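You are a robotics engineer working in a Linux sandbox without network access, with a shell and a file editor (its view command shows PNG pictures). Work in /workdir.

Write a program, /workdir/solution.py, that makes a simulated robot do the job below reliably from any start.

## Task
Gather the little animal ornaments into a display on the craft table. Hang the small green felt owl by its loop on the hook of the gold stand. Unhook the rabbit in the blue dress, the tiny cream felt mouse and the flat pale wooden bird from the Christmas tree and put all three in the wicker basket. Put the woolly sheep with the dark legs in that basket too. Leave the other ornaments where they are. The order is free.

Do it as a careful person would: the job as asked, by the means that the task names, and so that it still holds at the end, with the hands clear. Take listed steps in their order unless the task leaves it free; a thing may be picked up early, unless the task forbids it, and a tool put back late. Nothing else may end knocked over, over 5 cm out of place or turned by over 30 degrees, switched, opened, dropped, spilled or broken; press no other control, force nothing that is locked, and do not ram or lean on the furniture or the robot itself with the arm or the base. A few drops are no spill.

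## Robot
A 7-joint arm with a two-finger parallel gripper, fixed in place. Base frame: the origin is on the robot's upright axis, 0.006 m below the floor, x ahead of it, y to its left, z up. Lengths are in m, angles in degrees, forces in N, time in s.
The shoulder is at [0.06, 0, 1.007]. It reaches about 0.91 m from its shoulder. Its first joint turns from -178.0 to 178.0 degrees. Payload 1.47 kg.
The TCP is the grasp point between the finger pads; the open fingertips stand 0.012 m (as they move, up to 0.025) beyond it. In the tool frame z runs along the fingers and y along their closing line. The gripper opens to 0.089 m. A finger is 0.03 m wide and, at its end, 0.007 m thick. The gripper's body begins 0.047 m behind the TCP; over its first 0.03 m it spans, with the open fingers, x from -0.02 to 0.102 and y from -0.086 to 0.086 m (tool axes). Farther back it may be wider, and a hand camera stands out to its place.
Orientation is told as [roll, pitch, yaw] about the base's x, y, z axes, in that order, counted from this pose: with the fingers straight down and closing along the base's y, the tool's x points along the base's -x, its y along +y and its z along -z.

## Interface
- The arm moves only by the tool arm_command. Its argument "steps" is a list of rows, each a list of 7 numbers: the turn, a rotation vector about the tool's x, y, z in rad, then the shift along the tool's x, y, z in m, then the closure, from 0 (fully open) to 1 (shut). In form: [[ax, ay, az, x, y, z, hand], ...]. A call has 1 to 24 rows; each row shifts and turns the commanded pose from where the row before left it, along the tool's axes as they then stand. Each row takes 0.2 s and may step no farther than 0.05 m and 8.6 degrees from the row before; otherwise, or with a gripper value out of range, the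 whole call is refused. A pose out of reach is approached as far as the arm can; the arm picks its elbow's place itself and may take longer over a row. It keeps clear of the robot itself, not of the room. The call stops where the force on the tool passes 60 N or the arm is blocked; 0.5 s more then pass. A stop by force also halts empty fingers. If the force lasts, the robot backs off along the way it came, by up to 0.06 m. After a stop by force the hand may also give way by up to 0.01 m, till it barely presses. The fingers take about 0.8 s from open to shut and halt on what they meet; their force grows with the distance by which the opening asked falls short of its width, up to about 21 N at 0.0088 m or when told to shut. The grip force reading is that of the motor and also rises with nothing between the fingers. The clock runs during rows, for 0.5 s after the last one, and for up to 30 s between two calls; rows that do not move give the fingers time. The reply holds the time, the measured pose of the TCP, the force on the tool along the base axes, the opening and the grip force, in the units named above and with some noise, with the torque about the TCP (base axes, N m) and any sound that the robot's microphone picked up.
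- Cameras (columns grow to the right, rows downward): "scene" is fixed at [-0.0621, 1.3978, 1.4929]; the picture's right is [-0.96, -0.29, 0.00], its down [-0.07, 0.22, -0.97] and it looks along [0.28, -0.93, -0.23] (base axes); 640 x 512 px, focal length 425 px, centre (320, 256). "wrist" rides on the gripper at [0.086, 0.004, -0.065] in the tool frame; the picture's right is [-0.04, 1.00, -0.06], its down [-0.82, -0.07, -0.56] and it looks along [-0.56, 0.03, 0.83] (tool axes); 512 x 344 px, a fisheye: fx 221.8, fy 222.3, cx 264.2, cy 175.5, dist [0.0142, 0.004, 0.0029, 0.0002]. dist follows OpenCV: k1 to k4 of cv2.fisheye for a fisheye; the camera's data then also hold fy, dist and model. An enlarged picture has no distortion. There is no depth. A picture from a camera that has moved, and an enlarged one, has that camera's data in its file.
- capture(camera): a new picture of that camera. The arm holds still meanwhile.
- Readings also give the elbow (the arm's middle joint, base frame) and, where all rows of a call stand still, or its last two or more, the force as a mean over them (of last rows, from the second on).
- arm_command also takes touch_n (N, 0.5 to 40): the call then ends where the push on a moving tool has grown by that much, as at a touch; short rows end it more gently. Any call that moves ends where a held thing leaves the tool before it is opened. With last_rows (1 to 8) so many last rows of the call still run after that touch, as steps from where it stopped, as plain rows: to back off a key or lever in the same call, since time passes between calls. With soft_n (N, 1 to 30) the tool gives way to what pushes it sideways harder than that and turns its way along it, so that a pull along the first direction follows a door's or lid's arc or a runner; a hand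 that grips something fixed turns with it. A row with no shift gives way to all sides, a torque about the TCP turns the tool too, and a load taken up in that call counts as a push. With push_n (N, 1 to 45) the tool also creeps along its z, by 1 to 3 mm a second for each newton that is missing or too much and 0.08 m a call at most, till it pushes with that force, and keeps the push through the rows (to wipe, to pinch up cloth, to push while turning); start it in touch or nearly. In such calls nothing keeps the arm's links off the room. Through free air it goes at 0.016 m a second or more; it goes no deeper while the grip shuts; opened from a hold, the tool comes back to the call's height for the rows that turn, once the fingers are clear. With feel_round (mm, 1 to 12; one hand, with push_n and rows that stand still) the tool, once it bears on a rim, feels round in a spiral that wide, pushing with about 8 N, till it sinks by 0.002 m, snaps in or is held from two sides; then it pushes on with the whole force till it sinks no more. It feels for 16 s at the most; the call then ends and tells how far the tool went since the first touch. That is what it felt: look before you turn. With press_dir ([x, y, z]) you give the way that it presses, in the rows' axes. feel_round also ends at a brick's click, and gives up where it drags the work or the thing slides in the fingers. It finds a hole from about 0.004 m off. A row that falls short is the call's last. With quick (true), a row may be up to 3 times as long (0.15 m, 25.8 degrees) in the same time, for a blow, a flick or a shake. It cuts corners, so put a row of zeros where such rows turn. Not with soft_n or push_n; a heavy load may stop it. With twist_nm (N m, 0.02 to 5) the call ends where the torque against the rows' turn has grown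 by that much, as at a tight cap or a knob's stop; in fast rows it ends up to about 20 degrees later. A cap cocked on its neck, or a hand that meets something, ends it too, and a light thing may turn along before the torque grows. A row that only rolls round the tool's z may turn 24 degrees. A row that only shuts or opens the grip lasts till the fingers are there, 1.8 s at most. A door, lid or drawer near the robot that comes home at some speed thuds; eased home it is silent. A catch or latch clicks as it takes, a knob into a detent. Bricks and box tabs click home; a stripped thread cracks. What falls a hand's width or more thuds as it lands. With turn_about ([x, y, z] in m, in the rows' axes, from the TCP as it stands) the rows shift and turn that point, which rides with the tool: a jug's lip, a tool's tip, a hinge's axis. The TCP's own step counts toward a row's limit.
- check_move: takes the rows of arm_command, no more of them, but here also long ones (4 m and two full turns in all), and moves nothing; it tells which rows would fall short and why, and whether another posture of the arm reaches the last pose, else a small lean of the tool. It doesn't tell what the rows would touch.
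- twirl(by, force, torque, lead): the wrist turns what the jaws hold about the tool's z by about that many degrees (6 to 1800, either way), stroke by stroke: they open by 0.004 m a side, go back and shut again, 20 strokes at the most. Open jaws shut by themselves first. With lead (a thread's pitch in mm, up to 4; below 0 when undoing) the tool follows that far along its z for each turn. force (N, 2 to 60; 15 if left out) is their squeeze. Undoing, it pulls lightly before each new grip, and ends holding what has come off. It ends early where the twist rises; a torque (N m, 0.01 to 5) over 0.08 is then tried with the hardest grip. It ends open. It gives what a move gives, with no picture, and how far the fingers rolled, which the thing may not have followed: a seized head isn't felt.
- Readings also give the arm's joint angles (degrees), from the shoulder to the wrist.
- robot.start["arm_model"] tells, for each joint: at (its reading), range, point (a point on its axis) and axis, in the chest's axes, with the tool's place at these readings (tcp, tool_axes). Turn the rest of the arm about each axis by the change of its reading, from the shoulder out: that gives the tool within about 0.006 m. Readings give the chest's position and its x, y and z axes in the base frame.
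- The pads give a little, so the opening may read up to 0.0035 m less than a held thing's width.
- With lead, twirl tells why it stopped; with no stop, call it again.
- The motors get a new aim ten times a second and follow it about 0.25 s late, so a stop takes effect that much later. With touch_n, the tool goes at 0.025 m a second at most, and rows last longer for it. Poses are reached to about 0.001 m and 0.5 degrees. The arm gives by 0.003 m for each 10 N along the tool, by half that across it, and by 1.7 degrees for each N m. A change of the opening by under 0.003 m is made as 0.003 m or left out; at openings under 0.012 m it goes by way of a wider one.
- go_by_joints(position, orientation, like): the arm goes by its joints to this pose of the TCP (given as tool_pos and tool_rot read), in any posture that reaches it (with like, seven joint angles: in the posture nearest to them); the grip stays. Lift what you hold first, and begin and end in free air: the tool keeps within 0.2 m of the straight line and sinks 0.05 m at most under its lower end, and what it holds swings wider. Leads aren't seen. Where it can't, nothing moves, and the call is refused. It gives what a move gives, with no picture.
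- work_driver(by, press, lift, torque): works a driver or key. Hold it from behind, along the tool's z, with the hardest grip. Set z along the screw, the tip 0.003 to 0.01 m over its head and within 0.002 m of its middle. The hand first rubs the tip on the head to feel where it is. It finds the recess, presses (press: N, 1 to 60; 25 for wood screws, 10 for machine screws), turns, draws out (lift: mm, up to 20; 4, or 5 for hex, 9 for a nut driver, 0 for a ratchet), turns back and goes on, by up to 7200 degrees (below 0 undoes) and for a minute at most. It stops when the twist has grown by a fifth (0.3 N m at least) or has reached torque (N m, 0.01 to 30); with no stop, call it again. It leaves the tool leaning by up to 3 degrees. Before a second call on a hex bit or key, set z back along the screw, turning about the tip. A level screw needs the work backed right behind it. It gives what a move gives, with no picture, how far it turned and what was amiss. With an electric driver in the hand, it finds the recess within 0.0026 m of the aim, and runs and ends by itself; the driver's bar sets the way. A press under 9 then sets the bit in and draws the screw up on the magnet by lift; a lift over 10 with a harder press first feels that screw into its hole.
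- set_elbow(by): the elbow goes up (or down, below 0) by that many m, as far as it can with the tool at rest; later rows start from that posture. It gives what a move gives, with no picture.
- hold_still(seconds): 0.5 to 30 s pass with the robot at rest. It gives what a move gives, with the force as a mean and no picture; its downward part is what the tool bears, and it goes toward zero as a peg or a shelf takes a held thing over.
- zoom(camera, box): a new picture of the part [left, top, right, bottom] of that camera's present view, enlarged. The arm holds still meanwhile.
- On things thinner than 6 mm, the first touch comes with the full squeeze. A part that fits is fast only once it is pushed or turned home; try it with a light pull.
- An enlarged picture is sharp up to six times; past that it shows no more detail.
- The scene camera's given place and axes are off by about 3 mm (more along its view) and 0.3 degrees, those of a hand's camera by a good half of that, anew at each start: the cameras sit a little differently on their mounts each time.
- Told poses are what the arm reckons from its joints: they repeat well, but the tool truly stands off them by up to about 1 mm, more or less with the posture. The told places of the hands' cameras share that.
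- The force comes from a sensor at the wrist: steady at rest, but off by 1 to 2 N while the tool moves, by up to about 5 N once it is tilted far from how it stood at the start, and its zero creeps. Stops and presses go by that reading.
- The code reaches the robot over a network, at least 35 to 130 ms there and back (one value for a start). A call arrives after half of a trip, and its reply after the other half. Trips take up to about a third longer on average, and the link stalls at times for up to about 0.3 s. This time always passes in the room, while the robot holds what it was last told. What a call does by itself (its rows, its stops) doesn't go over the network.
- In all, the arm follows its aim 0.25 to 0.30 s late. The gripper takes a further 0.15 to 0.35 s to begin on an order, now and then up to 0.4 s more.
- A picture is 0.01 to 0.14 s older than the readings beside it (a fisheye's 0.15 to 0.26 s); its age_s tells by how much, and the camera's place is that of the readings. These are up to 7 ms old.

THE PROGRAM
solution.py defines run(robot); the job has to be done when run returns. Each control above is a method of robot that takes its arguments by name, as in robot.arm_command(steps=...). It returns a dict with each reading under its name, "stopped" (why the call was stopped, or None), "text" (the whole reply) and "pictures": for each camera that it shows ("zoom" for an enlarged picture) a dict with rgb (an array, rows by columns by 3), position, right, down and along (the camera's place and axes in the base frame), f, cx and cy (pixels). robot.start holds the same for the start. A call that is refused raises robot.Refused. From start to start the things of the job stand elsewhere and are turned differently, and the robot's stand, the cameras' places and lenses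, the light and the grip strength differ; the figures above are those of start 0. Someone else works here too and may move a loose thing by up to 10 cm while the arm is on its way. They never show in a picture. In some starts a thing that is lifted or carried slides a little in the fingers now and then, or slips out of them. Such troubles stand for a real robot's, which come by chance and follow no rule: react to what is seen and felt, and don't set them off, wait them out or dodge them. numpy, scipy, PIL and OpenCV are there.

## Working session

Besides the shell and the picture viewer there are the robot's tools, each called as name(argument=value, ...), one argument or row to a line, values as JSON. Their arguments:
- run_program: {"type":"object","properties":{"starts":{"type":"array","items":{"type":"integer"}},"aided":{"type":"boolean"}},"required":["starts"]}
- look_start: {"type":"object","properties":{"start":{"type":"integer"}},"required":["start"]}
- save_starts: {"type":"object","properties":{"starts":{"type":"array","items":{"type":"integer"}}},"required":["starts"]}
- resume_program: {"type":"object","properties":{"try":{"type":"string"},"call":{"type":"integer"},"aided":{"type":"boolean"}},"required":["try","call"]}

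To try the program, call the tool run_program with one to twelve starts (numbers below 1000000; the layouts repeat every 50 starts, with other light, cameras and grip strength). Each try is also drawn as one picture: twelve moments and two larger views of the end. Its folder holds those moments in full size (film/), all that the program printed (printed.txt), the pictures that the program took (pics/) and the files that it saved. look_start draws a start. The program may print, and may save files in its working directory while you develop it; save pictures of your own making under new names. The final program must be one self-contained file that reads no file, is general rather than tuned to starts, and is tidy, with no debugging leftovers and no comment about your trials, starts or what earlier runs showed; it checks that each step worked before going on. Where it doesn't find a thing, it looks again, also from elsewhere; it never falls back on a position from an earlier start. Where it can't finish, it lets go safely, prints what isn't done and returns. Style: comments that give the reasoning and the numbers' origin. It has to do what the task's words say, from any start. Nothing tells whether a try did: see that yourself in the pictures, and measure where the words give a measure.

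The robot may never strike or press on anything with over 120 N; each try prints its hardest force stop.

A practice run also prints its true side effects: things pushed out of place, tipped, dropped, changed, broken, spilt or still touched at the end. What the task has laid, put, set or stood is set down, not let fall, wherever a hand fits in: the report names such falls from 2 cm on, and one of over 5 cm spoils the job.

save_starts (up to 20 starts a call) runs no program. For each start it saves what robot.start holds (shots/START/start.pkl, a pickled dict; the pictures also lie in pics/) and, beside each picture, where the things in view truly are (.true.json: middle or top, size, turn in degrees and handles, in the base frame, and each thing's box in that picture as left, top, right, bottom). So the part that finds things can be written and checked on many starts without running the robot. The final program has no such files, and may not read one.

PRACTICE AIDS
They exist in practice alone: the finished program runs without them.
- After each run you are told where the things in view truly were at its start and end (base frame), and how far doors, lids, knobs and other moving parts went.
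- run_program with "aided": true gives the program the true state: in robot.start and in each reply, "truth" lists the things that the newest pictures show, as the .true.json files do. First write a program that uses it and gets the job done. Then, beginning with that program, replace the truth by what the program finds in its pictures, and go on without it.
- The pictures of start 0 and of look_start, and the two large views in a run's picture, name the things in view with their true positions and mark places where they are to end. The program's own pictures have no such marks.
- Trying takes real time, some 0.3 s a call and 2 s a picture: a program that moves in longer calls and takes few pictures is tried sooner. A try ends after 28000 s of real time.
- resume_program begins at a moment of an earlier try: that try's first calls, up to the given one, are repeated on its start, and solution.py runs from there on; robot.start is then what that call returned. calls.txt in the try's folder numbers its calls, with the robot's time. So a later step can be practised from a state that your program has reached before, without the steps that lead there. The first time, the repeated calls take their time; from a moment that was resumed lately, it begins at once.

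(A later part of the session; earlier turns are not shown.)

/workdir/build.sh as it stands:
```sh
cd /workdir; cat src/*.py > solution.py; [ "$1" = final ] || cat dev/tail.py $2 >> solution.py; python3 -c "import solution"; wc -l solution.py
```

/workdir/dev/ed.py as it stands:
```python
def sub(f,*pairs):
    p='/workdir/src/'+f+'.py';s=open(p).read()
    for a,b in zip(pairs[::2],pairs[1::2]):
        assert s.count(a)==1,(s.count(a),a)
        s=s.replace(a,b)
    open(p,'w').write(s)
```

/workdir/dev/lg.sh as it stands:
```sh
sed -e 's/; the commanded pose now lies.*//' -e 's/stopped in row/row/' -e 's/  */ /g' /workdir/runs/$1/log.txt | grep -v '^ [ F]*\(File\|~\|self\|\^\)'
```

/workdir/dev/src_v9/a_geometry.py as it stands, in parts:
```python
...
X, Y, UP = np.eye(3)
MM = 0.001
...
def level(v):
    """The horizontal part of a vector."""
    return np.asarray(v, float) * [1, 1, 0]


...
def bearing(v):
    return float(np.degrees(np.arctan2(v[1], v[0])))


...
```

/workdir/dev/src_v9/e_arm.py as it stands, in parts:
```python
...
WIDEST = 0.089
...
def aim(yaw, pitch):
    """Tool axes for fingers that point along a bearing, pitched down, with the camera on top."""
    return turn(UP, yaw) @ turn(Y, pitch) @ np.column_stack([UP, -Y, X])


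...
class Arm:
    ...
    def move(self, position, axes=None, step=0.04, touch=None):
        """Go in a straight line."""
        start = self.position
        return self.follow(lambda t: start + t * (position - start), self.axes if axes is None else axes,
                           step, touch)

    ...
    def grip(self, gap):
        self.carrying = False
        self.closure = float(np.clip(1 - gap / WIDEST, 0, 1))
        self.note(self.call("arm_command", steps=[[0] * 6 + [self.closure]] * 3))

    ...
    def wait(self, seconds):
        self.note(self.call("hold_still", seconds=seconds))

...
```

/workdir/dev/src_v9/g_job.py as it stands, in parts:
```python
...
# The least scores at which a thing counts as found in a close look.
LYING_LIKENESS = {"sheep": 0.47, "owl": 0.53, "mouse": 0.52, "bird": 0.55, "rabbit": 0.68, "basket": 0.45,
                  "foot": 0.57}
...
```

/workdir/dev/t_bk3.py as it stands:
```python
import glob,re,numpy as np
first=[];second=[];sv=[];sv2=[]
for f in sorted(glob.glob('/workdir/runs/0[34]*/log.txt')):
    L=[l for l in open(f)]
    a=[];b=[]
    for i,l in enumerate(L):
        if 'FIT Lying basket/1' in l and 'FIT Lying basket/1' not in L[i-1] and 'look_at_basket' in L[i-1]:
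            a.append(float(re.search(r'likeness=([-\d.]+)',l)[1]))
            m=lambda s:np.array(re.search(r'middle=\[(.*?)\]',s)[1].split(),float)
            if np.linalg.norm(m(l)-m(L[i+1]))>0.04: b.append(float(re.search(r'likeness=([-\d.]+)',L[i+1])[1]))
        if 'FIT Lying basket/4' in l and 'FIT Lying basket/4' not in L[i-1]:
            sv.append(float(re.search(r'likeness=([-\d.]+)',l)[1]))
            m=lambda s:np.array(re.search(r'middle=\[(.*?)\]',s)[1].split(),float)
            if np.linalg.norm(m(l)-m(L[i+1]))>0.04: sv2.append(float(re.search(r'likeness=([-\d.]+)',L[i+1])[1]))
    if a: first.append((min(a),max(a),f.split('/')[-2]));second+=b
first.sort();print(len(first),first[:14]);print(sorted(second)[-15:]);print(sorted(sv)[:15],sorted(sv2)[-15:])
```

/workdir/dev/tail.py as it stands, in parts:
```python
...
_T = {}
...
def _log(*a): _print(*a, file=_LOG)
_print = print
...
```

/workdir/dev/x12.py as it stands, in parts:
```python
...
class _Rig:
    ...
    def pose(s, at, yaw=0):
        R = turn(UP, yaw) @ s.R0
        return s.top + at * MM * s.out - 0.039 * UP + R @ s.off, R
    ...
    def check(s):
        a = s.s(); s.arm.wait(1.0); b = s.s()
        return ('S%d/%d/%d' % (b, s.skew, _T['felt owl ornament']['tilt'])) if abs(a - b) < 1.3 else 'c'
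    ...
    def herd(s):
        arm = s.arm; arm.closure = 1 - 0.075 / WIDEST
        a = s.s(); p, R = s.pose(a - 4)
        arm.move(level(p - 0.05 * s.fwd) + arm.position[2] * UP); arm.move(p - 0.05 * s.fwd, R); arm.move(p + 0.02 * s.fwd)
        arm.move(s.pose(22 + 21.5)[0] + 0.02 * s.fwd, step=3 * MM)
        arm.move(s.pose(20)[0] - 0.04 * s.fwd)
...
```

```bash
cd /workdir; sed -i 's/>0.04/>0.16/g' dev/t_bk3.py; python3 dev/t_bk3.py | tail -2; sh dev/lg.sh 033_start166 | grep -n 'basket/\|PRINT' | cut -c1-140 | head -60; grep -l 'basket/4 likeness=0.2' runs/0[34]*/log.txt | head -30
```

```text
[0.16, 0.17, 0.21, 0.22, 0.22, 0.22, 0.22, 0.23, 0.26, 0.26]
[0.23, 0.23, 0.24, 0.24, 0.26, 0.27, 0.27, 0.27, 0.27, 0.28, 0.42, 0.45, 0.45, 0.45, 0.46] [0.23, 0.23, 0.27, 0.27, 0.29, 0.29, 0.3, 0.3, 0.31, 0.32, 0.33, 0.34, 0.35]
14: FIT Lying basket/4 likeness=0.71 middle=[0.223 0.516 0.837] yaw=310.56 origin=[0.223 0.516 0.837]
15: FIT Lying basket/4 likeness=0.69 middle=[0.223 0.511 0.835] yaw=130.25 origin=[0.223 0.511 0.835]
19: FIT Lying basket/1 likeness=0.65 middle=[0.213 0.525 0.828] yaw=134.07 origin=[0.213 0.525 0.828]
20: FIT Lying basket/1 likeness=0.64 middle=[0.215 0.523 0.828] yaw=132.74 origin=[0.215 0.523 0.828]
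59: FIT Lying basket/4 likeness=0.74 middle=[0.222 0.509 0.851] yaw=312.13 origin=[0.222 0.509 0.851]
60: FIT Lying basket/4 likeness=0.55 middle=[0.194 0.546 0.835] yaw=310.37 origin=[0.194 0.546 0.835]
63:PRINT --- owl
68:PRINT scene [-0.002 0. -0.002] 0.9716283082962036
99:PRINT threaded [-0.005 0.006 -0.003] [ 0.003 -0.004 0. ] 0.892132043838501
106:PRINT owl True
108: FIT Lying basket/1 likeness=0.22 middle=[0.275 0.352 0.841] yaw=195.38 origin=[0.275 0.352 0.841]
109: FIT Lying basket/1 likeness=0.15 middle=[0.191 0.372 0.841] yaw=79.55 origin=[0.191 0.372 0.841]
118: FIT Lying basket/4 likeness=0.27 middle=[0.602 0.581 0.823] yaw=1.54 origin=[0.602 0.581 0.823]
119: FIT Lying basket/4 likeness=0.25 middle=[0.538 0.57 0.832] yaw=182.32 origin=[0.538 0.57 0.832]
123: FIT Lying basket/1 likeness=0.22 middle=[0.599 0.429 0.841] yaw=156.07 origin=[0.599 0.429 0.841]
124: FIT Lying basket/1 likeness=0.22 middle=[0.566 0.761 0.841] yaw=200.05 origin=[0.566 0.761 0.841]
125:PRINT trouble the basket was not seen on the table
134: FIT Lying basket/4 likeness=0.24 middle=[0.529 0.55 0.828] yaw=-4.33 origin=[0.529 0.55 0.828]
135: FIT Lying basket/4 likeness=0.24 middle=[0.525 0.549 0.833] yaw=-2.95 origin=[0.525 0.549 0.833]
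138:PRINT --- sheep
140: FIT Lying basket/1 likeness=0.23 middle=[0.612 0.591 0.841] yaw=317.9 origin=[0.612 0.591 0.841]
141: FIT Lying basket/1 likeness=0.2 middle=[0.621 0.488 0.841] yaw=263.73 origin=[0.621 0.488 0.841]
148: FIT Lying basket/4 likeness=0.24 middle=[0.535 0.55 0.834] yaw=187.43 origin=[0.535 0.55 0.834]
149: FIT Lying basket/4 likeness=0.24 middle=[0.532 0.549 0.835] yaw=7.94 origin=[0.532 0.549 0.835]
153: FIT Lying basket/1 likeness=0.24 middle=[0.615 0.589 0.841] yaw=138.2 origin=[0.615 0.589 0.841]
154: FIT Lying basket/1 likeness=0.22 middle=[0.522 0.379 0.841] yaw=169.7 origin=[0.522 0.379 0.841]
155:PRINT The sheep: the basket was not seen on the table.
164: FIT Lying basket/4 likeness=0.26 middle=[0.542 0.567 0.832] yaw=185.36 origin=[0.542 0.567 0.832]
165: FIT Lying basket/4 likeness=0.26 middle=[0.534 0.562 0.843] yaw=2.64 origin=[0.534 0.562 0.843]
169: FIT Lying basket/1 likeness=0.26 middle=[0.616 0.595 0.841] yaw=320.39 origin=[0.616 0.595 0.841]
170: FIT Lying basket/1 likeness=0.22 middle=[0.515 0.691 0.841] yaw=315.75 origin=[0.515 0.691 0.841]
172: FIT Lying basket/1 likeness=0.23 middle=[0.637 0.431 0.841] yaw=140.8 origin=[0.637 0.431 0.841]
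173: FIT Lying basket/1 likeness=0.17 middle=[0.405 0.538 0.841] yaw=301.44 origin=[0.405 0.538 0.841]
180: FIT Lying basket/4 likeness=0.23 middle=[0.56 0.475 0.833] yaw=251.22 origin=[0.56 0.475 0.833]
181: FIT Lying basket/4 likeness=0.22 middle=[0.538 0.552 0.824] yaw=527.17 origin=[0.538 0.552 0.824]
185: FIT Lying basket/1 likeness=0.24 middle=[0.651 0.472 0.841] yaw=323.67 origin=[0.651 0.472 0.841]
186: FIT Lying basket/1 likeness=0.23 middle=[0.579 0.588 0.841] yaw=221.4 origin=[0.579 0.588 0.841]
187:PRINT The sheep: the basket was not seen on the table.
196: FIT Lying basket/4 likeness=0.27 middle=[0.569 0.762 0.829] yaw=201.36 origin=[0.569 0.762 0.829]
197: FIT Lying basket/4 likeness=0.23 middle=[0.535 0.561 0.841] yaw=314.51 origin=[0.535 0.561 0.841]
201: FIT Lying basket/1 likeness=0.29 middle=[0.732 0.734 0.841] yaw=236.77 origin=[0.732 0.734 0.841]
202: FIT Lying basket/1 likeness=0.22 middle=[0.5 0.822 0.841] yaw=257.8 origin=[0.5 0.822 0.841]
204:PRINT The sheep: the arm fell short of a pose.
213: FIT Lying basket/4 likeness=0.27 middle=[0.62 0.588 0.828] yaw=229.42 origin=[0.62 0.588 0.828]
214: FIT Lying basket/4 likeness=0.27 middle=[0.546 0.581 0.839] yaw=501.88 origin=[0.546 0.581 0.839]
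218: FIT Lying basket/1 likeness=0.26 middle=[0.661 0.502 0.841] yaw=495.48 origin=[0.661 0.502 0.841]
219: FIT Lying basket/1 likeness=0.22 middle=[0.661 0.514 0.841] yaw=-30.37 origin=[0.661 0.514 0.841]
221: FIT Lying basket/1 likeness=0.27 middle=[0.647 0.368 0.841] yaw=339.95 origin=[0.647 0.368 0.841]
222: FIT Lying basket/1 likeness=0.22 middle=[0.643 0.627 0.841] yaw=42.32 origin=[0.643 0.627 0.841]
224: FIT Lying basket/1 likeness=0.29 middle=[0.727 0.287 0.841] yaw=227.08 origin=[0.727 0.287 0.841]
225: FIT Lying basket/1 likeness=0.26 middle=[0.623 0.617 0.841] yaw=246.88 origin=[0.623 0.617 0.841]
232: FIT Lying basket/4 likeness=0.23 middle=[0.548 0.577 0.844] yaw=502.81 origin=[0.548 0.577 0.844]
233: FIT Lying basket/4 likeness=0.23 middle=[0.539 0.77 0.829] yaw=358.0 origin=[0.539 0.77 0.829]
237: FIT Lying basket/1 likeness=0.22 middle=[0.623 0.607 0.841] yaw=324.63 origin=[0.623 0.607 0.841]
238: FIT Lying basket/1 likeness=0.16 middle=[0.488 0.712 0.841] yaw=47.4 origin=[0.488 0.712 0.841]
239:PRINT The sheep: the basket was not seen on the table.
248: FIT Lying basket/4 likeness=0.27 middle=[0.553 0.63 0.844] yaw=97.0 origin=[0.553 0.63 0.844]
249: FIT Lying basket/4 likeness=0.22 middle=[0.529 0.558 0.835] yaw=188.7 origin=[0.529 0.558 0.835]
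253: FIT Lying basket/1 likeness=0.22 middle=[0.687 0.636 0.841] yaw=236.09 origin=[0.687 0.636 0.841]
254: FIT Lying basket/1 likeness=0.21 middle=[0.597 0.791 0.841] yaw=374.71 origin=[0.597 0.791 0.841]
runs/031_start116/log.txt
runs/032_start161/log.txt
runs/033_start161/log.txt
runs/033_start166/log.txt
runs/045_start414/log.txt
```

```bash
cd /workdir/dev; python3 - <<'E'
from ed import *
sub('g_job','"basket": 0.45,','"basket": 0.35,')
E
cd ..; cat dev/xo.py > dev/x12.py; cat >> dev/x12.py <<'E'
def _run(robot):
    s = _Rig(robot); arm = s.arm
    def track(tag, n=3):
        v = []
        for i in range(n): v.append('%.1f' % s.s()); arm.wait(1)
        _print(tag, *v, _T['ornament display stand']['centre'] if 'centre' in _T['ornament display stand'] else '', _T['ornament display stand'].get('tilt'), flush=True)
    _log(_T['ornament display stand'], _T['display stand hook'], _T['felt owl ornament'])
    track('free', 2)
    for k in range(3):
        p, R = s.pose(-87)
        arm.move(arm.position - 0.05 * s.fwd); arm.closure = 0.5
        arm.move(p - 0.05 * s.fwd, R); arm.move(p + 0.008 * s.fwd)
        arm.grip(0); _print('gap', arm.gap, arm.force)
        track('held', 3)
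        arm.grip(0.03)
        track('open', 3)
        arm.move(arm.position - 0.06 * s.fwd)
        s.herd()
E
sh build.sh dev dev/x12.py
```

```text
1757 solution.py
```

resume_program(
  try="049_start453",
  call=251,
  aided=true,
)

```text
start 453: the program ran to its end; ended at 458 s after 40 calls; force stops 0; side effects: display stand is still touched; picture: runs/073_start453/film.png
truly, at the start (base frame, m): felt owl ornament middle [0.524, 0.017, 0.772], turned 4.0 degrees; display stand hook top [0.719, 0.054, 1.061], turned -158.0 degrees; wooden bird ornament middle [0.265, -0.476, 1.39], turned -87.0 degrees; wicker basket middle [0.461, 0.336, 0.807], turned -65.0 degrees; felt rabbit ornament middle [0.268, -0.561, 1.589], turned -87.0 degrees; felt mouse ornament middle [0.303, -0.487, 1.517], turned -87.0 degrees; felt sheep ornament middle [0.405, -0.019, 0.771], turned 5.0 degrees
truly, at the end (base frame, m): felt owl ornament middle [0.717, 0.047, 0.79], turned -141.0 degrees; display stand hook top [0.714, 0.055, 1.067], turned -150.0 degrees; wooden bird ornament middle [0.42, 0.408, 0.799], turned -26.0 degrees; wicker basket middle [0.463, 0.338, 0.807], turned -65.0 degrees; felt rabbit ornament middle [0.466, 0.318, 0.806], turned 53.0 degrees; felt sheep ornament middle [0.493, 0.362, 0.779], turned 113.0 degrees; ornament display stand middle [0.731, 0.032, 0.918], turned -150.0 degrees; small cream paper honeycomb ball middle [0.945, 0.022, 0.8], turned 100.0 degrees; brown paper honeycomb drop middle [0.921, 0.143, 0.793], turned -135.0 degrees; bauble middle [0.651, -0.309, 1.042], turned -87.0 degrees; mint paper honeycomb ball middle [0.883, 0.227, 0.819], turned 104.0 degrees; small green paper honeycomb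 ball middle [0.795, -0.329, 0.901], turned -87.0 degrees; shallow card tray middle [0.922, 0.159, 0.781], turned -73.0 degrees; bauble middle [0.683, -0.27, 0.782], turned -87.0 degrees; small beige paper honeycomb ball middle [0.842, -0.403, 1.101], turned -87.0 degrees; small green fold-out paper ornament middle [0.67, 0.315, 0.759], turned -97.0 degrees
truly, parts that move: green fold-out ornament cover turns from 0 (shut) to 355 (open) degrees: -0 at the start, -0 to -0 on the way, -0 at the end
free 2.2 -0.9 [0.733, 0.019, 0.914] 0
gap 0.0065 [ 1.5 -0.2  1.4]
held -16.5 -22.8 -29.2 [0.732, 0.021, 0.915] 1
open -41.2 -44.4 -47.9 [0.729, 0.025, 0.914] 0
gap 0.0059 [1.2 3.  2.4]
n.py", line 1744, in track
    for i in range(n): v.append('%.1f' % s.s()); arm.wait(1)
                                         ~~~^^
  File "solution.py", line 1677, in s
    if c[2] < top[2] - 0.06: raise Trouble('fell')
                             ^^^^^^^^^^^^^^^^^^^^^
<run_path>.Trouble: fell
```

```bash
cd /workdir; cat dev/xo.py > dev/x12.py; cat >> dev/x12.py <<'E'
def _run(robot):
    s = _Rig(robot); arm = s.arm
    def track(tag, n=3):
        v = []
        for i in range(n): v.append('%.1f/%d' % (s.s(), s.skew)); arm.wait(1)
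        _print(tag, *v, '%.1f' % (1e3 * (s.top - top0) @ s.out), _T['ornament display stand'].get('tilt'), _T['ornament display stand'].get('yaw'), flush=True)
    s.s(); top0 = s.top
    track('free', 2)
    for k in range(3):
        p, R = s.pose(-112)
        arm.move(arm.position - 0.05 * s.fwd); arm.closure = 1
        arm.move(p - 0.05 * s.fwd, R); arm.move(p - 0.002 * s.fwd)
        arm.move(arm.position + 0.026 * s.out, step=0.003)
        track('tilt', 10)
        for j in range(4):
            arm.move(arm.position - 0.003 * s.out, step=0.0003)
            track(' back', 2)
        arm.move(arm.position - 0.01 * s.out, step=0.001)
        track('open', 3)
        arm.move(arm.position - 0.06 * s.fwd)
E
sh build.sh dev dev/x12.py
```

```text
1759 solution.py
```

resume_program(
  try="049_start453",
  call=251,
  aided=true,
)

```text
start 453: the program ran to its end; ended at 426 s after 13 calls; force stops 0; side effects: none; picture: runs/074_start453/film.png
truly, at the start (base frame, m): felt owl ornament middle [0.524, 0.017, 0.772], turned 4.0 degrees; display stand hook top [0.719, 0.054, 1.061], turned -158.0 degrees; wooden bird ornament middle [0.265, -0.476, 1.39], turned -87.0 degrees; wicker basket middle [0.461, 0.336, 0.807], turned -65.0 degrees; felt rabbit ornament middle [0.268, -0.561, 1.589], turned -87.0 degrees; felt mouse ornament middle [0.303, -0.487, 1.517], turned -87.0 degrees; felt sheep ornament middle [0.405, -0.019, 0.771], turned 5.0 degrees
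truly, at the end (base frame, m): felt owl ornament middle [0.722, 0.046, 1.022], turned 133.0 degrees; display stand hook top [0.719, 0.054, 1.061], turned -158.0 degrees; wooden bird ornament middle [0.42, 0.408, 0.799], turned -26.0 degrees; wicker basket middle [0.463, 0.338, 0.807], turned -65.0 degrees; felt rabbit ornament middle [0.466, 0.318, 0.806], turned 53.0 degrees; felt sheep ornament middle [0.493, 0.362, 0.779], turned 113.0 degrees; ornament display stand middle [0.733, 0.019, 0.914], turned -158.0 degrees; bauble middle [0.651, -0.309, 1.042], turned -87.0 degrees; small cream paper honeycomb ball middle [0.945, 0.022, 0.8], turned 100.0 degrees; small green paper honeycomb ball middle [0.795, -0.329, 0.901], turned -87.0 degrees; bauble middle [0.683, -0.27, 0.782], turned -87.0 degrees; brown paper honeycomb drop middle [0.921, 0.143, 0.793], turned -135.0 degrees; mint paper honeycomb ball middle [0.883, 0.227, 0.819], turned 104.0 degrees; small beige paper honeycomb ball middle [0.842, -0.403, 1.101], turned -87.0 degrees; shallow card tray middle [0.922, 0.159, 0.781], turned -73.0 degrees
truly, parts that move: green fold-out ornament cover turns from 0 (shut) to 355 (open) degrees: -0 at the start, -0 to -0 on the way, -0 at the end
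free 2.2/0 -0.9/0 0.0 0 -158.0
^^^^^^^^^^^^^^^^^^^^^^^^^^^^^^^^^^^^^^^^^^^^^^^^^^^^^^^^
                       step, touch)
                       ^^^^^^^^^^^^
  File "solution.py", line 746, in follow
    raise Trouble(stopped)
<run_path>.Trouble: stopped in row 4: the arm was blocked; the commanded pose is now the measured one
```

```bash
cd /workdir; sh dev/lg.sh 074_start453 | head -14; sh dev/lg.sh 073_start453 | sed -n 4,14p | cut -c1-700
```

```text
4 __init__:1674 t417 [0.701 0.059 1.006] [ 21 31 -29 126 -23 -62 24] [1.5 1.6 1.1] 0.0301 0.1
5 __init__:1674 t419 [0.701 0.059 1.006] [ 21 31 -29 126 -23 -62 24] [1.5 1.7 1.1] 0.0419 0.1
6 __init__:1674 t420 [0.701 0.059 1.006] [ 21 31 -29 126 -23 -62 24] [1.6 1.6 1.1] 0.0547 0.0
9 track:1744 t422 [0.701 0.059 1.006] [ 21 31 -29 126 -23 -62 24] [1.3 1.7 1.1] 0.0547 0.1
11 track:1744 t424 [0.701 0.059 1.006] [ 21 31 -29 126 -23 -62 24] [1.6 1.8 1. ] 0.0547 0.2
12 _run:1750 t425 [0.655 0.04 1.006] [ 21 26 -31 136 -26 -67 21] [1.5 1.5 1. ] 0.0547 0.0
13 _run:1751 t426 [ 0.696 -0.056 0.995] [ 8 36 -33 121 -36 -68 32] [1.5 1.5 1.2] 0.0 22.6 the forearm leant on something, up to 56 N hardest press of base, trunk or arm so far: 35 N stops so far: 1 row 4: the arm was blocked; the commanded pose is now the measured one
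Traceback (most recent call last):
<run_path>.Trouble: row 4: the arm was blocked; the commanded pose is now the measured one
{'name': 'ornament display stand', 'centre': [0.733, 0.019, 0.914], 'size': [0.124, 0.139, 0.31], 'yaw': -158.0, 'tilt': 0, 'foot_top_z': [0.759, 1.069]} {'name': 'display stand hook', 'top': [0.719, 0.054, 1.061], 'size': [0.016, 0.06], 'yaw': -158.0} {'name': 'felt owl ornament', 'centre': [0.718, 0.056, 1.022], 'size': [0.032, 0.031, 0.087], 'yaw': 133.0, 'tilt': 0, 'foot_top_z': [0.978, 1.065]}
8 track:1744 t422 [0.701 0.059 1.006] [ 21 31 -29 126 -23 -62 24] [1.5 1.8 1. ] 0.0547 0.1
10 track:1744 t423 [0.701 0.059 1.006] [ 21 31 -29 126 -23 -62 24] [1.5 1.7 1. ] 0.0547 0.2
11 _run:1750 t424 [0.655 0.04 1.006] [ 21 26 -31 135 -26 -67 21] [1.3 1.5 1.1] 0.0547 0.0
12 _run:1751 t425 [ 0.69 -0.048 1. ] [ 11 34 -33 124 -33 -68 30] [1.7 1.1 1.4] 0.0448 0.0
13 _run:1751 t426 [ 0.744 -0.028 1.001] [ 11 39 -30 113 -30 -61 32] [1. 1.8 1.2] 0.0448 0.0
14 _run:1752 t428 [ 0.744 -0.028 1.001] [ 11 39 -30 113 -30 -61 30] [ 1.5 -0.2 1.4] 0.0065 28.0
16 track:1744 t430 [ 0.744 -0.028 1.001] [ 11 39 -30 113 -30 -61 30] [ 1.6 -0.3 1.6] 0.0065 27.4
18 track:1744 t432 [ 0.744 -0.028 1.001] [ 11 39 -30 113 -30 -61 30] [ 1.5 -0.3 1.8] 0.0065 28.0
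20 track:1744 t433 [ 0.744 -0.028 1.001] [ 11 39 -30 113 -30 -61 30] [ 1.5 -0.2 1.7] 0.0065 27.7
21 _run:1754 t435 [ 0.743 -0.028 1.002] [ 11 39 -30 113 -30 -61 32] [1.9 1.8 1.3] 0.0301 0.0
```

```bash
cd /workdir; cat dev/xo.py > dev/x12.py; cat >> dev/x12.py <<'E'
def _run(robot):
    s = _Rig(robot); arm = s.arm
    def track(tag, n=3):
        v = []
        for i in range(n): v.append('%.1f/%d' % (s.s(), s.skew)); arm.wait(1)
        _print(tag, *v, '%.1f' % (1e3 * (s.top - top0) @ s.out), _T['ornament display stand'].get('tilt'), _T['ornament display stand'].get('yaw'), flush=True)
    s.s(); top0 = s.top
    for k in range(3):
        p, R = s.pose(-70)
        arm.move(arm.position - 0.05 * s.fwd); arm.closure = 0.5
        arm.move(p - 0.05 * s.fwd, R); arm.move(p + 0.008 * s.fwd)
        arm.move(arm.position + 0.014 * s.out, step=0.003)
        track('tilt', 10)
        for j in range(4):
            arm.move(arm.position - 0.003 * s.out, step=0.0003)
            track(' back', 2)
        arm.move(arm.position - 0.004 * s.out, step=0.001)
        track('open', 3)
E
sh build.sh dev dev/x12.py
```

```text
1757 solution.py
```

resume_program(
  try="049_start453",
  call=251,
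  aided=true,
)

```text
start 453: the program ran to its end; ended at 575 s after 160 calls; force stops 0; side effects: the hand isn't clear of owl; owl does not stay where it was left; picture: runs/075_start453/film.png
truly, at the start (base frame, m): felt owl ornament middle [0.524, 0.017, 0.772], turned 4.0 degrees; display stand hook top [0.719, 0.054, 1.061], turned -158.0 degrees; wooden bird ornament middle [0.265, -0.476, 1.39], turned -87.0 degrees; wicker basket middle [0.461, 0.336, 0.807], turned -65.0 degrees; felt rabbit ornament middle [0.268, -0.561, 1.589], turned -87.0 degrees; felt mouse ornament middle [0.303, -0.487, 1.517], turned -87.0 degrees; felt sheep ornament middle [0.405, -0.019, 0.771], turned 5.0 degrees
truly, at the end (base frame, m): felt owl ornament middle [0.73, 0.058, 1.022], turned 159.0 degrees; display stand hook top [0.707, 0.087, 1.061], turned -155.0 degrees; wooden bird ornament middle [0.42, 0.408, 0.799], turned -26.0 degrees; wicker basket middle [0.463, 0.338, 0.807], turned -65.0 degrees; felt rabbit ornament middle [0.466, 0.318, 0.806], turned 53.0 degrees; felt sheep ornament middle [0.493, 0.362, 0.779], turned 113.0 degrees; ornament display stand middle [0.723, 0.053, 0.914], turned -155.0 degrees; small cream paper honeycomb ball middle [0.945, 0.022, 0.8], turned 100.0 degrees; brown paper honeycomb drop middle [0.921, 0.143, 0.793], turned -135.0 degrees; mint paper honeycomb ball middle [0.883, 0.227, 0.819], turned 104.0 degrees; bauble middle [0.651, -0.309, 1.042], turned -87.0 degrees; shallow card tray middle [0.922, 0.159, 0.781], turned -73.0 degrees; small green paper honeycomb ball middle [0.795, -0.329, 0.901], turned -87.0 degrees; bauble middle [0.683, -0.27, 0.782], turned -87.0 degrees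; green fold-out ornament cover middle [0.657, 0.335, 0.761], turned to -0.0 degrees (shut 0.0, open 355.0); small beige paper honeycomb ball middle [0.842, -0.403, 1.101], turned -87.0 degrees
truly, parts that move: green fold-out ornament cover turns from 0 (shut) to 355 (open) degrees: -0 at the start, -0 to -0 on the way, -0 at the end
tilt -7.6/0 -9.8/0 -13.0/0 -15.2/0 -15.2/1 -15.2/1 -15.2/1 -15.2/1 -15.2/1 -15.2/1 12.6 0 -158.0
 back -16.5/2 -16.5/2 10.8 0 -158.0
 back -19.7/1 -19.7/2 10.8 0 -158.0
 back -19.7/2 -19.7/2 10.8 0 -158.0
 back -19.7/2 -19.7/2 10.8 0 -158.0
open -19.7/2 -19.7/2 -19.7/2 10.8 0 -158.0
tilt -17.5/2 -17.5/2 -17.5/3 -17.5/3 -17.5/2 -17.5/3 -17.5/3 -17.5/3 -17.5/3 -17.5/3 25.2 0 -156.0
 back -19.7/3 -19.7/3 25.2 0 -156.0
 back -21.9/1 -21.9/1 25.2 0 -156.0
 back -21.9/1 -21.9/1 25.2 0 -156.0
 back -21.9/1 -21.9/1 25.2 0 -156.0
open -21.9/1 -21.9/1 -21.9/1 25.2 0 -156.0
tilt -22.5/26 -22.1/29 -22.5/25 -22.1/29 -22.5/26 -22.5/27 -22.5/27 -22.5/27 -22.9/19 -21.2/29 38.2 1 -155.0
 back -21.6/29 -21.6/28 35.1 0 -155.0
 back -25.1/22 -25.7/27 35.1 0 -155.0
 back -27.9/29 -28.8/29 35.1 0 -155.0
 back -31.0/29 -31.4/21 35.1 0 -155.0
open -35.5/24 -35.5/25 -35.5/25 35.1 0 -155.0
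```

```bash
cd /workdir; cat >> dev/xo.py <<'E'
    def track(s, n):
        v = []
        for i in range(n):
            if i: s.arm.wait(1)
            v.append('%.0f' % s.s())
        return ','.join(v)
    def moving(s):
        for i in range(6):
            s.herd()
            if s.check() == 'c': return True
    def steady(s, mode, force=1.5, depth=2, n=4):
        arm = s.arm; R = aim(bearing(s.fwd), 8); arm.closure = 1; s.s(); top0 = s.top
        def at(a, up, local=(-0.015, 0, 0.010)): return top0 + a * MM * s.out + up * MM * UP - R @ local
        if mode == 'top':
            p = at(32, 14); arm.move(p - 0.05 * s.fwd, R); arm.move(p, R)
            clear = arm.move(at(32, 0), step=1 * MM, touch=force)
        if mode == 'side':
            p = at(28, 2, (0, 0, 0.0245 + 0.003 + 0.005)); arm.move(p - 0.03 * s.fwd, R); arm.move(p, R)
            arm.move(p + (5 + depth) * MM * s.fwd, step=1 * MM)
        if mode == 'end':
            p = at(34 + 7 + 5, 5, (0, 0, 0.012)); arm.move(p - 0.05 * s.fwd, R); arm.move(p, R)
            arm.move(p - (5 + depth) * MM * s.out, step=1 * MM)
        a = s.track(n); d = 1e3 * (s.top - top0); f = arm.force
        arm.move(p, step=1 * MM); b = s.track(3); e = 1e3 * (s.top - top0)
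        _print(mode, force, depth, a, '|', b, 'd', d.round(), e.round(), 'f', (f - arm.force).round(1), flush=True)
        arm.move(p - 0.05 * s.fwd)
E
cat dev/xo.py > dev/x12.py; cat >> dev/x12.py <<'E'
def _run(robot):
    s = _Rig(robot); arm = s.arm
    for k in range(3):
        for mode in ('top', 'side', 'end'):
            s.moving(); s.steady(mode)
E
sh build.sh dev dev/x12.py
```

```text
1770 solution.py
```

resume_program(
  try="049_start453",
  call=251,
  aided=true,
)

```text
start 453: the program ran to its end; ended at 673 s after 252 calls; force stops 0; side effects: owl does not stay where it was left; picture: runs/076_start453/film.png
truly, at the start (base frame, m): felt owl ornament middle [0.524, 0.017, 0.772], turned 4.0 degrees; display stand hook top [0.719, 0.054, 1.061], turned -158.0 degrees; wooden bird ornament middle [0.265, -0.476, 1.39], turned -87.0 degrees; wicker basket middle [0.461, 0.336, 0.807], turned -65.0 degrees; felt rabbit ornament middle [0.268, -0.561, 1.589], turned -87.0 degrees; felt mouse ornament middle [0.303, -0.487, 1.517], turned -87.0 degrees; felt sheep ornament middle [0.405, -0.019, 0.771], turned 5.0 degrees
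truly, at the end (base frame, m): felt owl ornament middle [0.744, 0.017, 1.021], turned 140.0 degrees; display stand hook top [0.727, 0.047, 1.061], turned -151.0 degrees; wooden bird ornament middle [0.42, 0.408, 0.799], turned -26.0 degrees; wicker basket middle [0.463, 0.338, 0.807], turned -65.0 degrees; felt rabbit ornament middle [0.466, 0.318, 0.806], turned 53.0 degrees; felt sheep ornament middle [0.493, 0.362, 0.779], turned 113.0 degrees; ornament display stand middle [0.746, 0.014, 0.914], turned -151.0 degrees; mint paper honeycomb ball middle [0.883, 0.227, 0.819], turned 104.0 degrees; brown paper honeycomb drop middle [0.921, 0.143, 0.793], turned -135.0 degrees; bauble middle [0.651, -0.309, 1.042], turned -87.0 degrees; small cream paper honeycomb ball middle [0.945, 0.022, 0.8], turned 100.0 degrees; small green fold-out paper ornament middle [0.67, 0.315, 0.759], turned -97.0 degrees; green fold-out ornament cover middle [0.657, 0.335, 0.761], turned to -0.0 degrees (shut 0.0, open 355.0); shallow card tray middle [0.922, 0.159, 0.781], turned -73.0 degrees
truly, parts that move: green fold-out ornament cover turns from 0 (shut) to 355 (open) degrees: -0 at the start, -0 to -0 on the way, -0 at the end
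top 1.5 2 3,-1,-4,-9 | -13,-17,-20 d [0. 0. 0.] [0. 0. 0.] f [0.3 0.  0.4]
side 1.5 2 5,1,-2,-6 | -11,-15,-18 d [1. 1. 0.] [1. 1. 0.] f [ 0.   0.2 -0.2]
end 1.5 2 1,-5,-13,-20 | -28,-31,-34 d [ 3. -5.  2.] [0. 0. 0.] f [-0.6  1.4  0.9]
top 1.5 2 4,0,-4,-7 | -12,-16,-19 d [0. 0. 0.] [0. 0. 0.] f [0.3 0.  0.8]
side 1.5 2 2,-1,-6,-9 | -13,-17,-21 d [2. 2. 0.] [2. 2. 0.] f [-0.4 -0.2  0.2]
end 1.5 2 -1,-10,-17,-24 | -32,-35,-39 d [ 3. -5.  2.] [0. 0. 0.] f [-0.5  1.2 -0.1]
top 1.5 2 2,-1,-5,-8 | -13,-17,-20 d [0. 0. 0.] [0. 0. 0.] f [ 0.  -0.1  0.1]
side 1.5 2 0,-4,-7,-10 | -16,-19,-23 d [4. 6. 0.] [4. 6. 0.] f [ 0.1 -0.2  0.1]
end 1.5 2 2,-5,-12,-17 | -25,-28,-32 d [ 1. -5.  2.] [-1.  0.  0.] f [-0.7  1.5  0.8]
```

```bash
cd /workdir; python3 - <<'E'
p='dev/xo.py';s=open(p).read()
s=s.replace("""touch=force)
        if mode == 'side':""","""touch=force)
            q = arm.position; arm.move(q + depth * MM * s.out - 0.06 * depth * MM * UP - force * 0.15 * MM * UP, step=1 * MM)
        if mode == 'side':""")
s=s.replace("""        arm.move(p, step=1 * MM); b =""","""        if mode == 'top': arm.move(q, step=0.5 * MM)
        arm.move(p, step=1 * MM); b =""")
open(p,'w').write(s)
E
cat dev/xo.py > dev/x12.py; cat >> dev/x12.py <<'E'
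def _run(robot):
    s = _Rig(robot); arm = s.arm
    for k in range(3):
        for depth in (4, 6, 10):
            s.moving(); s.steady('top', 4, depth)
E
sh build.sh dev dev/x12.py
```

```text
1772 solution.py
```

resume_program(
  try="049_start453",
  call=251,
  aided=true,
)

```text
start 453: the program ran to its end; ended at 741 s after 274 calls; force stops 0; side effects: none; picture: runs/077_start453/film.png
truly, at the start (base frame, m): felt owl ornament middle [0.524, 0.017, 0.772], turned 4.0 degrees; display stand hook top [0.719, 0.054, 1.061], turned -158.0 degrees; wooden bird ornament middle [0.265, -0.476, 1.39], turned -87.0 degrees; wicker basket middle [0.461, 0.336, 0.807], turned -65.0 degrees; felt rabbit ornament middle [0.268, -0.561, 1.589], turned -87.0 degrees; felt mouse ornament middle [0.303, -0.487, 1.517], turned -87.0 degrees; felt sheep ornament middle [0.405, -0.019, 0.771], turned 5.0 degrees
truly, at the end (base frame, m): felt owl ornament middle [0.739, 0.007, 1.021], turned 140.0 degrees; display stand hook top [0.717, 0.046, 1.061], turned -151.0 degrees; wooden bird ornament middle [0.42, 0.408, 0.799], turned -26.0 degrees; wicker basket middle [0.463, 0.338, 0.807], turned -65.0 degrees; felt rabbit ornament middle [0.466, 0.318, 0.806], turned 53.0 degrees; felt sheep ornament middle [0.493, 0.362, 0.779], turned 113.0 degrees; ornament display stand middle [0.735, 0.013, 0.914], turned -151.0 degrees; bauble middle [0.651, -0.309, 1.042], turned -87.0 degrees; mint paper honeycomb ball middle [0.883, 0.227, 0.819], turned 104.0 degrees; brown paper honeycomb drop middle [0.921, 0.143, 0.793], turned -135.0 degrees; small cream paper honeycomb ball middle [0.945, 0.022, 0.8], turned 100.0 degrees; small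 green fold-out paper ornament middle [0.67, 0.315, 0.759], turned -97.0 degrees; green fold-out ornament cover middle [0.657, 0.335, 0.761], turned to -0.0 degrees (shut 0.0, open 355.0); shallow card tray middle [0.922, 0.159, 0.781], turned -73.0 degrees
truly, parts that move: green fold-out ornament cover turns from 0 (shut) to 355 (open) degrees: -0 at the start, -0 to -0 on the way, -0 at the end
top 4 4 -2,-4,-7,-9 | -19,-22,-26 d [-1.  2.  0.] [0. 0. 0.] f [ 0.3 -1.2  2.5]
top 4 6 -1,-3,-4,-6 | -16,-19,-23 d [-3.  4.  0.] [0. 0. 0.] f [ 0.5 -1.   2.7]
top 4 10 -3,-6,-10,-13 | -28,-31,-35 d [0. 0. 0.] [0. 0. 0.] f [ 0.2 -0.4 -0.1]
top 4 4 -2,-5,-8,-11 | -19,-24,-27 d [-1.  2.  0.] [0. 0. 0.] f [ 0.4 -1.1  2.8]
top 4 6 -2,-6,-9,-12 | -27,-30,-34 d [0. 0. 0.] [0. 0. 0.] f [ 0.   0.1 -0.2]
top 4 10 -2,0,1,3 | -5,-8,-12 d [-3.  8.  0.] [0. 0. 0.] f [ 0.4 -1.1  2.7]
top 4 4 -4,-8,-11,-15 | -26,-29,-33 d [0. 2. 0.] [0. 0. 0.] f [ 0.1 -1.   2.9]
top 4 6 -1,-5,-9,-12 | -24,-27,-31 d [0. 0. 0.] [0. 0. 0.] f [ 0.1 -0.1  0.2]
top 4 10 -10,-14,-17,-20 | -35,-39,-42 d [0. 0. 0.] [0. 0. 0.] f [-0.2 -0.2  0. ]
```

```bash
cd /workdir; cat dev/xo.py > dev/x12.py; cat >> dev/x12.py <<'E'
def _run(robot):
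    s = _Rig(robot); arm = s.arm
    for k in range(8):
        s.moving()
        p, R = s.pose(-46)
        arm.closure = 0.5
        arm.move(p - 0.05 * s.fwd, R); arm.move(p + 0.008 * s.fwd)
        a = s.track(5); v = []
        for j in range(6):
            arm.move(arm.position - 0.003 * s.out, step=0.0003)
            v.append(s.track(2) + '/%d' % s.skew)
        arm.move(arm.position - 0.05 * s.fwd)
        _print(a, '|', *v, '|', s.check(), flush=True)
E
sh build.sh dev dev/x12.py
```

```text
1780 solution.py
```

resume_program(
  try="049_start453",
  call=251,
  aided=true,
)

```text
start 453: the program ran to its end; ended at 659 s after 243 calls; force stops 0; side effects: display stand was pushed out of place; the hand isn't clear of owl; picture: runs/078_start453/film.png
truly, at the start (base frame, m): felt owl ornament middle [0.524, 0.017, 0.772], turned 4.0 degrees; display stand hook top [0.719, 0.054, 1.061], turned -158.0 degrees; wooden bird ornament middle [0.265, -0.476, 1.39], turned -87.0 degrees; wicker basket middle [0.461, 0.336, 0.807], turned -65.0 degrees; felt rabbit ornament middle [0.268, -0.561, 1.589], turned -87.0 degrees; felt mouse ornament middle [0.303, -0.487, 1.517], turned -87.0 degrees; felt sheep ornament middle [0.405, -0.019, 0.771], turned 5.0 degrees
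truly, at the end (base frame, m): felt owl ornament middle [0.73, 0.018, 1.022], turned 143.0 degrees; display stand hook top [0.738, 0.002, 1.061], turned -155.0 degrees; wooden bird ornament middle [0.42, 0.408, 0.799], turned -26.0 degrees; wicker basket middle [0.463, 0.338, 0.807], turned -65.0 degrees; felt rabbit ornament middle [0.466, 0.318, 0.806], turned 53.0 degrees; felt sheep ornament middle [0.493, 0.362, 0.779], turned 113.0 degrees; ornament display stand middle [0.754, -0.032, 0.914], turned -155.0 degrees; small cream paper honeycomb ball middle [0.945, 0.022, 0.8], turned 100.0 degrees; bauble middle [0.651, -0.309, 1.042], turned -87.0 degrees; small green paper honeycomb ball middle [0.795, -0.329, 0.901], turned -87.0 degrees; brown paper honeycomb drop middle [0.921, 0.143, 0.793], turned -135.0 degrees; bauble middle [0.683, -0.27, 0.782], turned -87.0 degrees; mint paper honeycomb ball middle [0.883, 0.227, 0.819], turned 104.0 degrees; shallow card tray middle [0.922, 0.159, 0.781], turned -73.0 degrees; small beige paper honeycomb ball middle [0.842, -0.403, 1.101], turned -87.0 degrees
truly, parts that move: green fold-out ornament cover turns from 0 (shut) to 355 (open) degrees: -0 at the start, -0 to -0 on the way, -0 at the end
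9,9,9,9,9 | 6,5/1 6,6/0 6,6/4 6,6/5 7,6/6 7,6/7 | c
8,7,7,7,7 | 5,5/0 5,5/-1 5,5/4 6,6/5 6,5/7 6,6/9 | c
10,8,7,7,7 | 5,4/0 5,5/1 5,5/0 6,5/-4 6,5/-4 6,6/1 | c
9,8,8,8,8 | 5,5/-1 4,5/-1 9,9/8 10,10/8 11,11/13 11,11/15 | c
^^^^^^^^^^^^^^^^^^^^^^^^^^^^^^^^^^^^^^^^^^^^^^^^^^^^^^^^
                       step, touch)
                       ^^^^^^^^^^^^
  File "solution.py", line 746, in follow
    raise Trouble(stopped)
<run_path>.Trouble: stopped in row 2: the arm was blocked; the commanded pose is now the measured one
```

```bash
cd /workdir; sed -i 's/p, R = s.pose(-46)/p, R = s.pose(-24)/; s/^        arm.closure = 0.5$/        arm.closure = 1/' dev/x12.py; sh build.sh dev dev/x12.py
```

```text
1780 solution.py
```

resume_program(
  try="049_start453",
  call=251,
  aided=true,
)

```text
start 453: the program ran to its end; ended at 804 s after 390 calls; force stops 0; side effects: none; picture: runs/079_start453/film.png
truly, at the start (base frame, m): felt owl ornament middle [0.524, 0.017, 0.772], turned 4.0 degrees; display stand hook top [0.719, 0.054, 1.061], turned -158.0 degrees; wooden bird ornament middle [0.265, -0.476, 1.39], turned -87.0 degrees; wicker basket middle [0.461, 0.336, 0.807], turned -65.0 degrees; felt rabbit ornament middle [0.268, -0.561, 1.589], turned -87.0 degrees; felt mouse ornament middle [0.303, -0.487, 1.517], turned -87.0 degrees; felt sheep ornament middle [0.405, -0.019, 0.771], turned 5.0 degrees
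truly, at the end (base frame, m): felt owl ornament middle [0.718, 0.055, 1.022], turned 133.0 degrees; display stand hook top [0.719, 0.054, 1.061], turned -158.0 degrees; wooden bird ornament middle [0.42, 0.408, 0.799], turned -26.0 degrees; wicker basket middle [0.463, 0.338, 0.807], turned -65.0 degrees; felt rabbit ornament middle [0.466, 0.318, 0.806], turned 53.0 degrees; felt mouse ornament middle [0.504, 0.307, 0.779], turned 86.0 degrees; felt sheep ornament middle [0.493, 0.362, 0.779], turned 113.0 degrees; ornament display stand middle [0.733, 0.019, 0.914], turned -158.0 degrees; bauble middle [0.651, -0.309, 1.042], turned -87.0 degrees; small cream paper honeycomb ball middle [0.945, 0.022, 0.8], turned 100.0 degrees; brown paper honeycomb drop middle [0.921, 0.143, 0.793], turned -135.0 degrees; mint paper honeycomb ball middle [0.883, 0.227, 0.819], turned 104.0 degrees; bauble middle [0.683, -0.27, 0.782], turned -87.0 degrees; small green paper honeycomb ball middle [0.795, -0.329, 0.901], turned -87.0 degrees; shallow card tray middle [0.922, 0.159, 0.781], turned -73.0 degrees; small green fold-out paper ornament middle [0.67, 0.315, 0.759], turned -97.0 degrees
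truly, parts that move: green fold-out ornament cover turns from 0 (shut) to 355 (open) degrees: -0 at the start, -0 to -0 on the way, -0 at the end
8,6,6,6,6 | 6,6/1 6,6/1 6,6/1 6,6/1 6,6/1 6,6/1 | S6/1/1
9,6,5,5,5 | 5,5/1 5,5/1 5,5/1 5,5/1 5,5/1 5,5/1 | S5/1/1
9,6,6,6,6 | 6,6/0 6,6/0 6,6/0 6,6/0 6,6/0 6,6/0 | S6/0/0
9,7,6,6,6 | 6,6/1 6,6/1 6,6/1 6,6/1 6,6/1 6,6/1 | S6/1/1
9,6,6,6,6 | 4,4/1 3,3/1 3,3/1 3,3/1 3,3/1 3,3/1 | S3/1/1
9,6,6,6,6 | 6,6/1 6,6/1 6,6/1 6,6/1 6,6/1 6,6/1 | S6/1/1
9,6,6,6,6 | 6,6/1 6,6/1 6,6/1 6,6/1 6,6/1 6,6/1 | S6/1/1
9,6,6,6,6 | 3,3/1 1,1/0 1,1/0 1,1/0 1,1/0 1,1/0 | S1/0/1
```

```bash
cd /workdir; cat >> dev/xo.py <<'E'
    def ease(s, wait, step, back=False, gap=0.06, deep=0.010, at=12, dist=6):
        arm = s.arm; arm.closure = 1 if back else 1 - gap / WIDEST
        off = -30 if back else (500 * gap - 16)
        a = s.s(); p, R = s.pose(a - 12 + off if back else a - 4)
        arm.move(level(p - 0.05 * s.fwd) + arm.position[2] * UP); arm.move(p + deep * s.fwd, R)
        arm.move(s.pose(at + off)[0] + deep * s.fwd, step=2 * MM)
        if wait: arm.wait(wait)
        arm.move(arm.position - dist * MM * s.out, step=step * MM)
        arm.move(arm.position - 0.05 * s.fwd, step=0.01)
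        return s.check()
E
cat dev/xo.py > dev/x12.py; cat >> dev/x12.py <<'E'
def _run(robot):
    s = _Rig(robot); arm = s.arm
    for kw in [dict(wait=5, step=0.3), dict(wait=5, step=0.3, back=True), dict(wait=1, step=0.3), dict(wait=1, step=0.3, back=True), dict(wait=5, step=0.15), dict(wait=5, step=0.6), dict(wait=5, step=0.6, back=True)]:
        res = []
        for k in range(6):
            if s.check() != 'c': s.moving()
            res.append(s.ease(**kw))
        _print(*[f'{k}={v}' for k, v in kw.items()], *res, flush=True)
E
sh build.sh dev dev/x12.py
```

```text
1785 solution.py
```

resume_program(
  try="049_start453",
  call=251,
  aided=true,
)

```text
start 453: the program ran to its end; ended at 1389 s after 693 calls; force stops 0; side effects: none; picture: runs/080_start453/film.png
truly, at the start (base frame, m): felt owl ornament middle [0.524, 0.017, 0.772], turned 4.0 degrees; display stand hook top [0.719, 0.054, 1.061], turned -158.0 degrees; wooden bird ornament middle [0.265, -0.476, 1.39], turned -87.0 degrees; wicker basket middle [0.461, 0.336, 0.807], turned -65.0 degrees; felt rabbit ornament middle [0.268, -0.561, 1.589], turned -87.0 degrees; felt mouse ornament middle [0.303, -0.487, 1.517], turned -87.0 degrees; felt sheep ornament middle [0.405, -0.019, 0.771], turned 5.0 degrees
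truly, at the end (base frame, m): felt owl ornament middle [0.719, 0.054, 1.022], turned 133.0 degrees; display stand hook top [0.719, 0.054, 1.061], turned -158.0 degrees; wooden bird ornament middle [0.42, 0.408, 0.799], turned -26.0 degrees; wicker basket middle [0.463, 0.338, 0.807], turned -65.0 degrees; felt rabbit ornament middle [0.466, 0.318, 0.806], turned 53.0 degrees; felt mouse ornament middle [0.504, 0.307, 0.779], turned 86.0 degrees; felt sheep ornament middle [0.493, 0.362, 0.779], turned 113.0 degrees; ornament display stand middle [0.733, 0.019, 0.914], turned -158.0 degrees; small cream paper honeycomb ball middle [0.945, 0.022, 0.8], turned 100.0 degrees; bauble middle [0.651, -0.309, 1.042], turned -87.0 degrees; brown paper honeycomb drop middle [0.921, 0.143, 0.793], turned -135.0 degrees; mint paper honeycomb ball middle [0.883, 0.227, 0.819], turned 104.0 degrees; shallow card tray middle [0.922, 0.159, 0.781], turned -73.0 degrees; bauble middle [0.683, -0.27, 0.782], turned -87.0 degrees; small green paper honeycomb ball middle [0.795, -0.329, 0.901], turned -87.0 degrees; small green fold-out paper ornament middle [0.67, 0.315, 0.759], turned -97.0 degrees
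truly, parts that move: green fold-out ornament cover turns from 0 (shut) to 355 (open) degrees: -0 at the start, -0 to -0 on the way, -0 at the end
wait=5 step=0.3 c c c c c c
wait=5 step=0.3 back=True S9/1/1 S11/1/1 S12/2/1 c c c
wait=1 step=0.3 c S8/0/1 c S8/0/1 c c
wait=1 step=0.3 back=True S9/0/1 S8/0/1 c c S10/1/1 c
wait=5 step=0.15 c c c c c c
wait=5 step=0.6 c c S9/0/0 S9/0/0 c c
wait=5 step=0.6 back=True S8/0/0 S12/2/1 S9/0/0 S13/1/1 S16/0/0 c
```

```bash
cd /workdir; python3 - <<'E'
p='dev/xo.py';s=open(p).read()
s=s.replace("at=12, dist=6):","at=12, dist=6, parts=1):")
s=s.replace("""        arm.move(arm.position - dist * MM * s.out, step=step * MM)
""","""        for i in range(parts):
            arm.move(arm.position - dist / parts * MM * s.out, step=step * MM)
            if parts > 1: arm.wait(1)
""")
open(p,'w').write(s)
E
cat dev/xo.py > dev/x12.py; cat >> dev/x12.py <<'E'
def _run(robot):
    s = _Rig(robot); arm = s.arm
    for kw in [dict(back=True, step=0.3, parts=5), dict(back=True, step=0.3), dict(back=True, step=0.6, parts=5), dict(step=0.3, parts=5), dict(step=0.6, parts=5)]:
        res = []
        for k in range(8):
            if s.check() != 'c': s.moving()
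            res.append(s.ease(wait=3, at=16, dist=15, **kw))
        _print(*[f'{k}={v}' for k, v in kw.items()], *res, flush=True)
E
sh build.sh dev dev/x12.py
```

```text
1787 solution.py
```

resume_program(
  try="049_start453",
  call=251,
  aided=true,
)

```text
start 453: the program ran to its end; ended at 1929 s after 1055 calls; force stops 0; side effects: none; picture: runs/081_start453/film.png
truly, at the start (base frame, m): felt owl ornament middle [0.524, 0.017, 0.772], turned 4.0 degrees; display stand hook top [0.719, 0.054, 1.061], turned -158.0 degrees; wooden bird ornament middle [0.265, -0.476, 1.39], turned -87.0 degrees; wicker basket middle [0.461, 0.336, 0.807], turned -65.0 degrees; felt rabbit ornament middle [0.268, -0.561, 1.589], turned -87.0 degrees; felt mouse ornament middle [0.303, -0.487, 1.517], turned -87.0 degrees; felt sheep ornament middle [0.405, -0.019, 0.771], turned 5.0 degrees
truly, at the end (base frame, m): felt owl ornament middle [0.717, 0.059, 1.022], turned 134.0 degrees; display stand hook top [0.719, 0.054, 1.061], turned -158.0 degrees; wooden bird ornament middle [0.42, 0.408, 0.799], turned -26.0 degrees; wicker basket middle [0.463, 0.338, 0.807], turned -65.0 degrees; felt rabbit ornament middle [0.466, 0.318, 0.806], turned 53.0 degrees; felt mouse ornament middle [0.504, 0.307, 0.779], turned 86.0 degrees; felt sheep ornament middle [0.493, 0.362, 0.779], turned 113.0 degrees; ornament display stand middle [0.733, 0.019, 0.914], turned -158.0 degrees; mint paper honeycomb ball middle [0.883, 0.227, 0.819], turned 104.0 degrees; brown paper honeycomb drop middle [0.921, 0.143, 0.793], turned -135.0 degrees; small cream paper honeycomb ball middle [0.945, 0.022, 0.8], turned 100.0 degrees; bauble middle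 [0.651, -0.309, 1.042], turned -87.0 degrees; shallow card tray middle [0.922, 0.159, 0.781], turned -73.0 degrees; green fold-out ornament cover middle [0.657, 0.335, 0.761], turned to -0.0 degrees (shut 0.0, open 355.0); bauble middle [0.683, -0.27, 0.782], turned -87.0 degrees; small green paper honeycomb ball middle [0.795, -0.329, 0.901], turned -87.0 degrees
truly, parts that move: green fold-out ornament cover turns from 0 (shut) to 355 (open) degrees: -0 at the start, -0 to -0 on the way, -0 at the end
back=True step=0.3 parts=5 S0/0/1 S13/1/1 S12/1/1 S15/1/1 S11/0/1 S13/1/1 S16/1/1 c
back=True step=0.3 S12/0/1 S12/0/0 S15/1/1 S16/2/1 S16/0/1 S17/1/1 S7/0/1 S5/0/1
back=True step=0.6 parts=5 c S8/0/1 S5/1/1 S10/1/1 S5/0/1 S16/1/1 S16/2/1 c
step=0.3 parts=5 c c c c S9/1/1 S12/1/1 c c
step=0.6 parts=5 c S12/0/0 c c S4/0/0 c c S5/1/1
```

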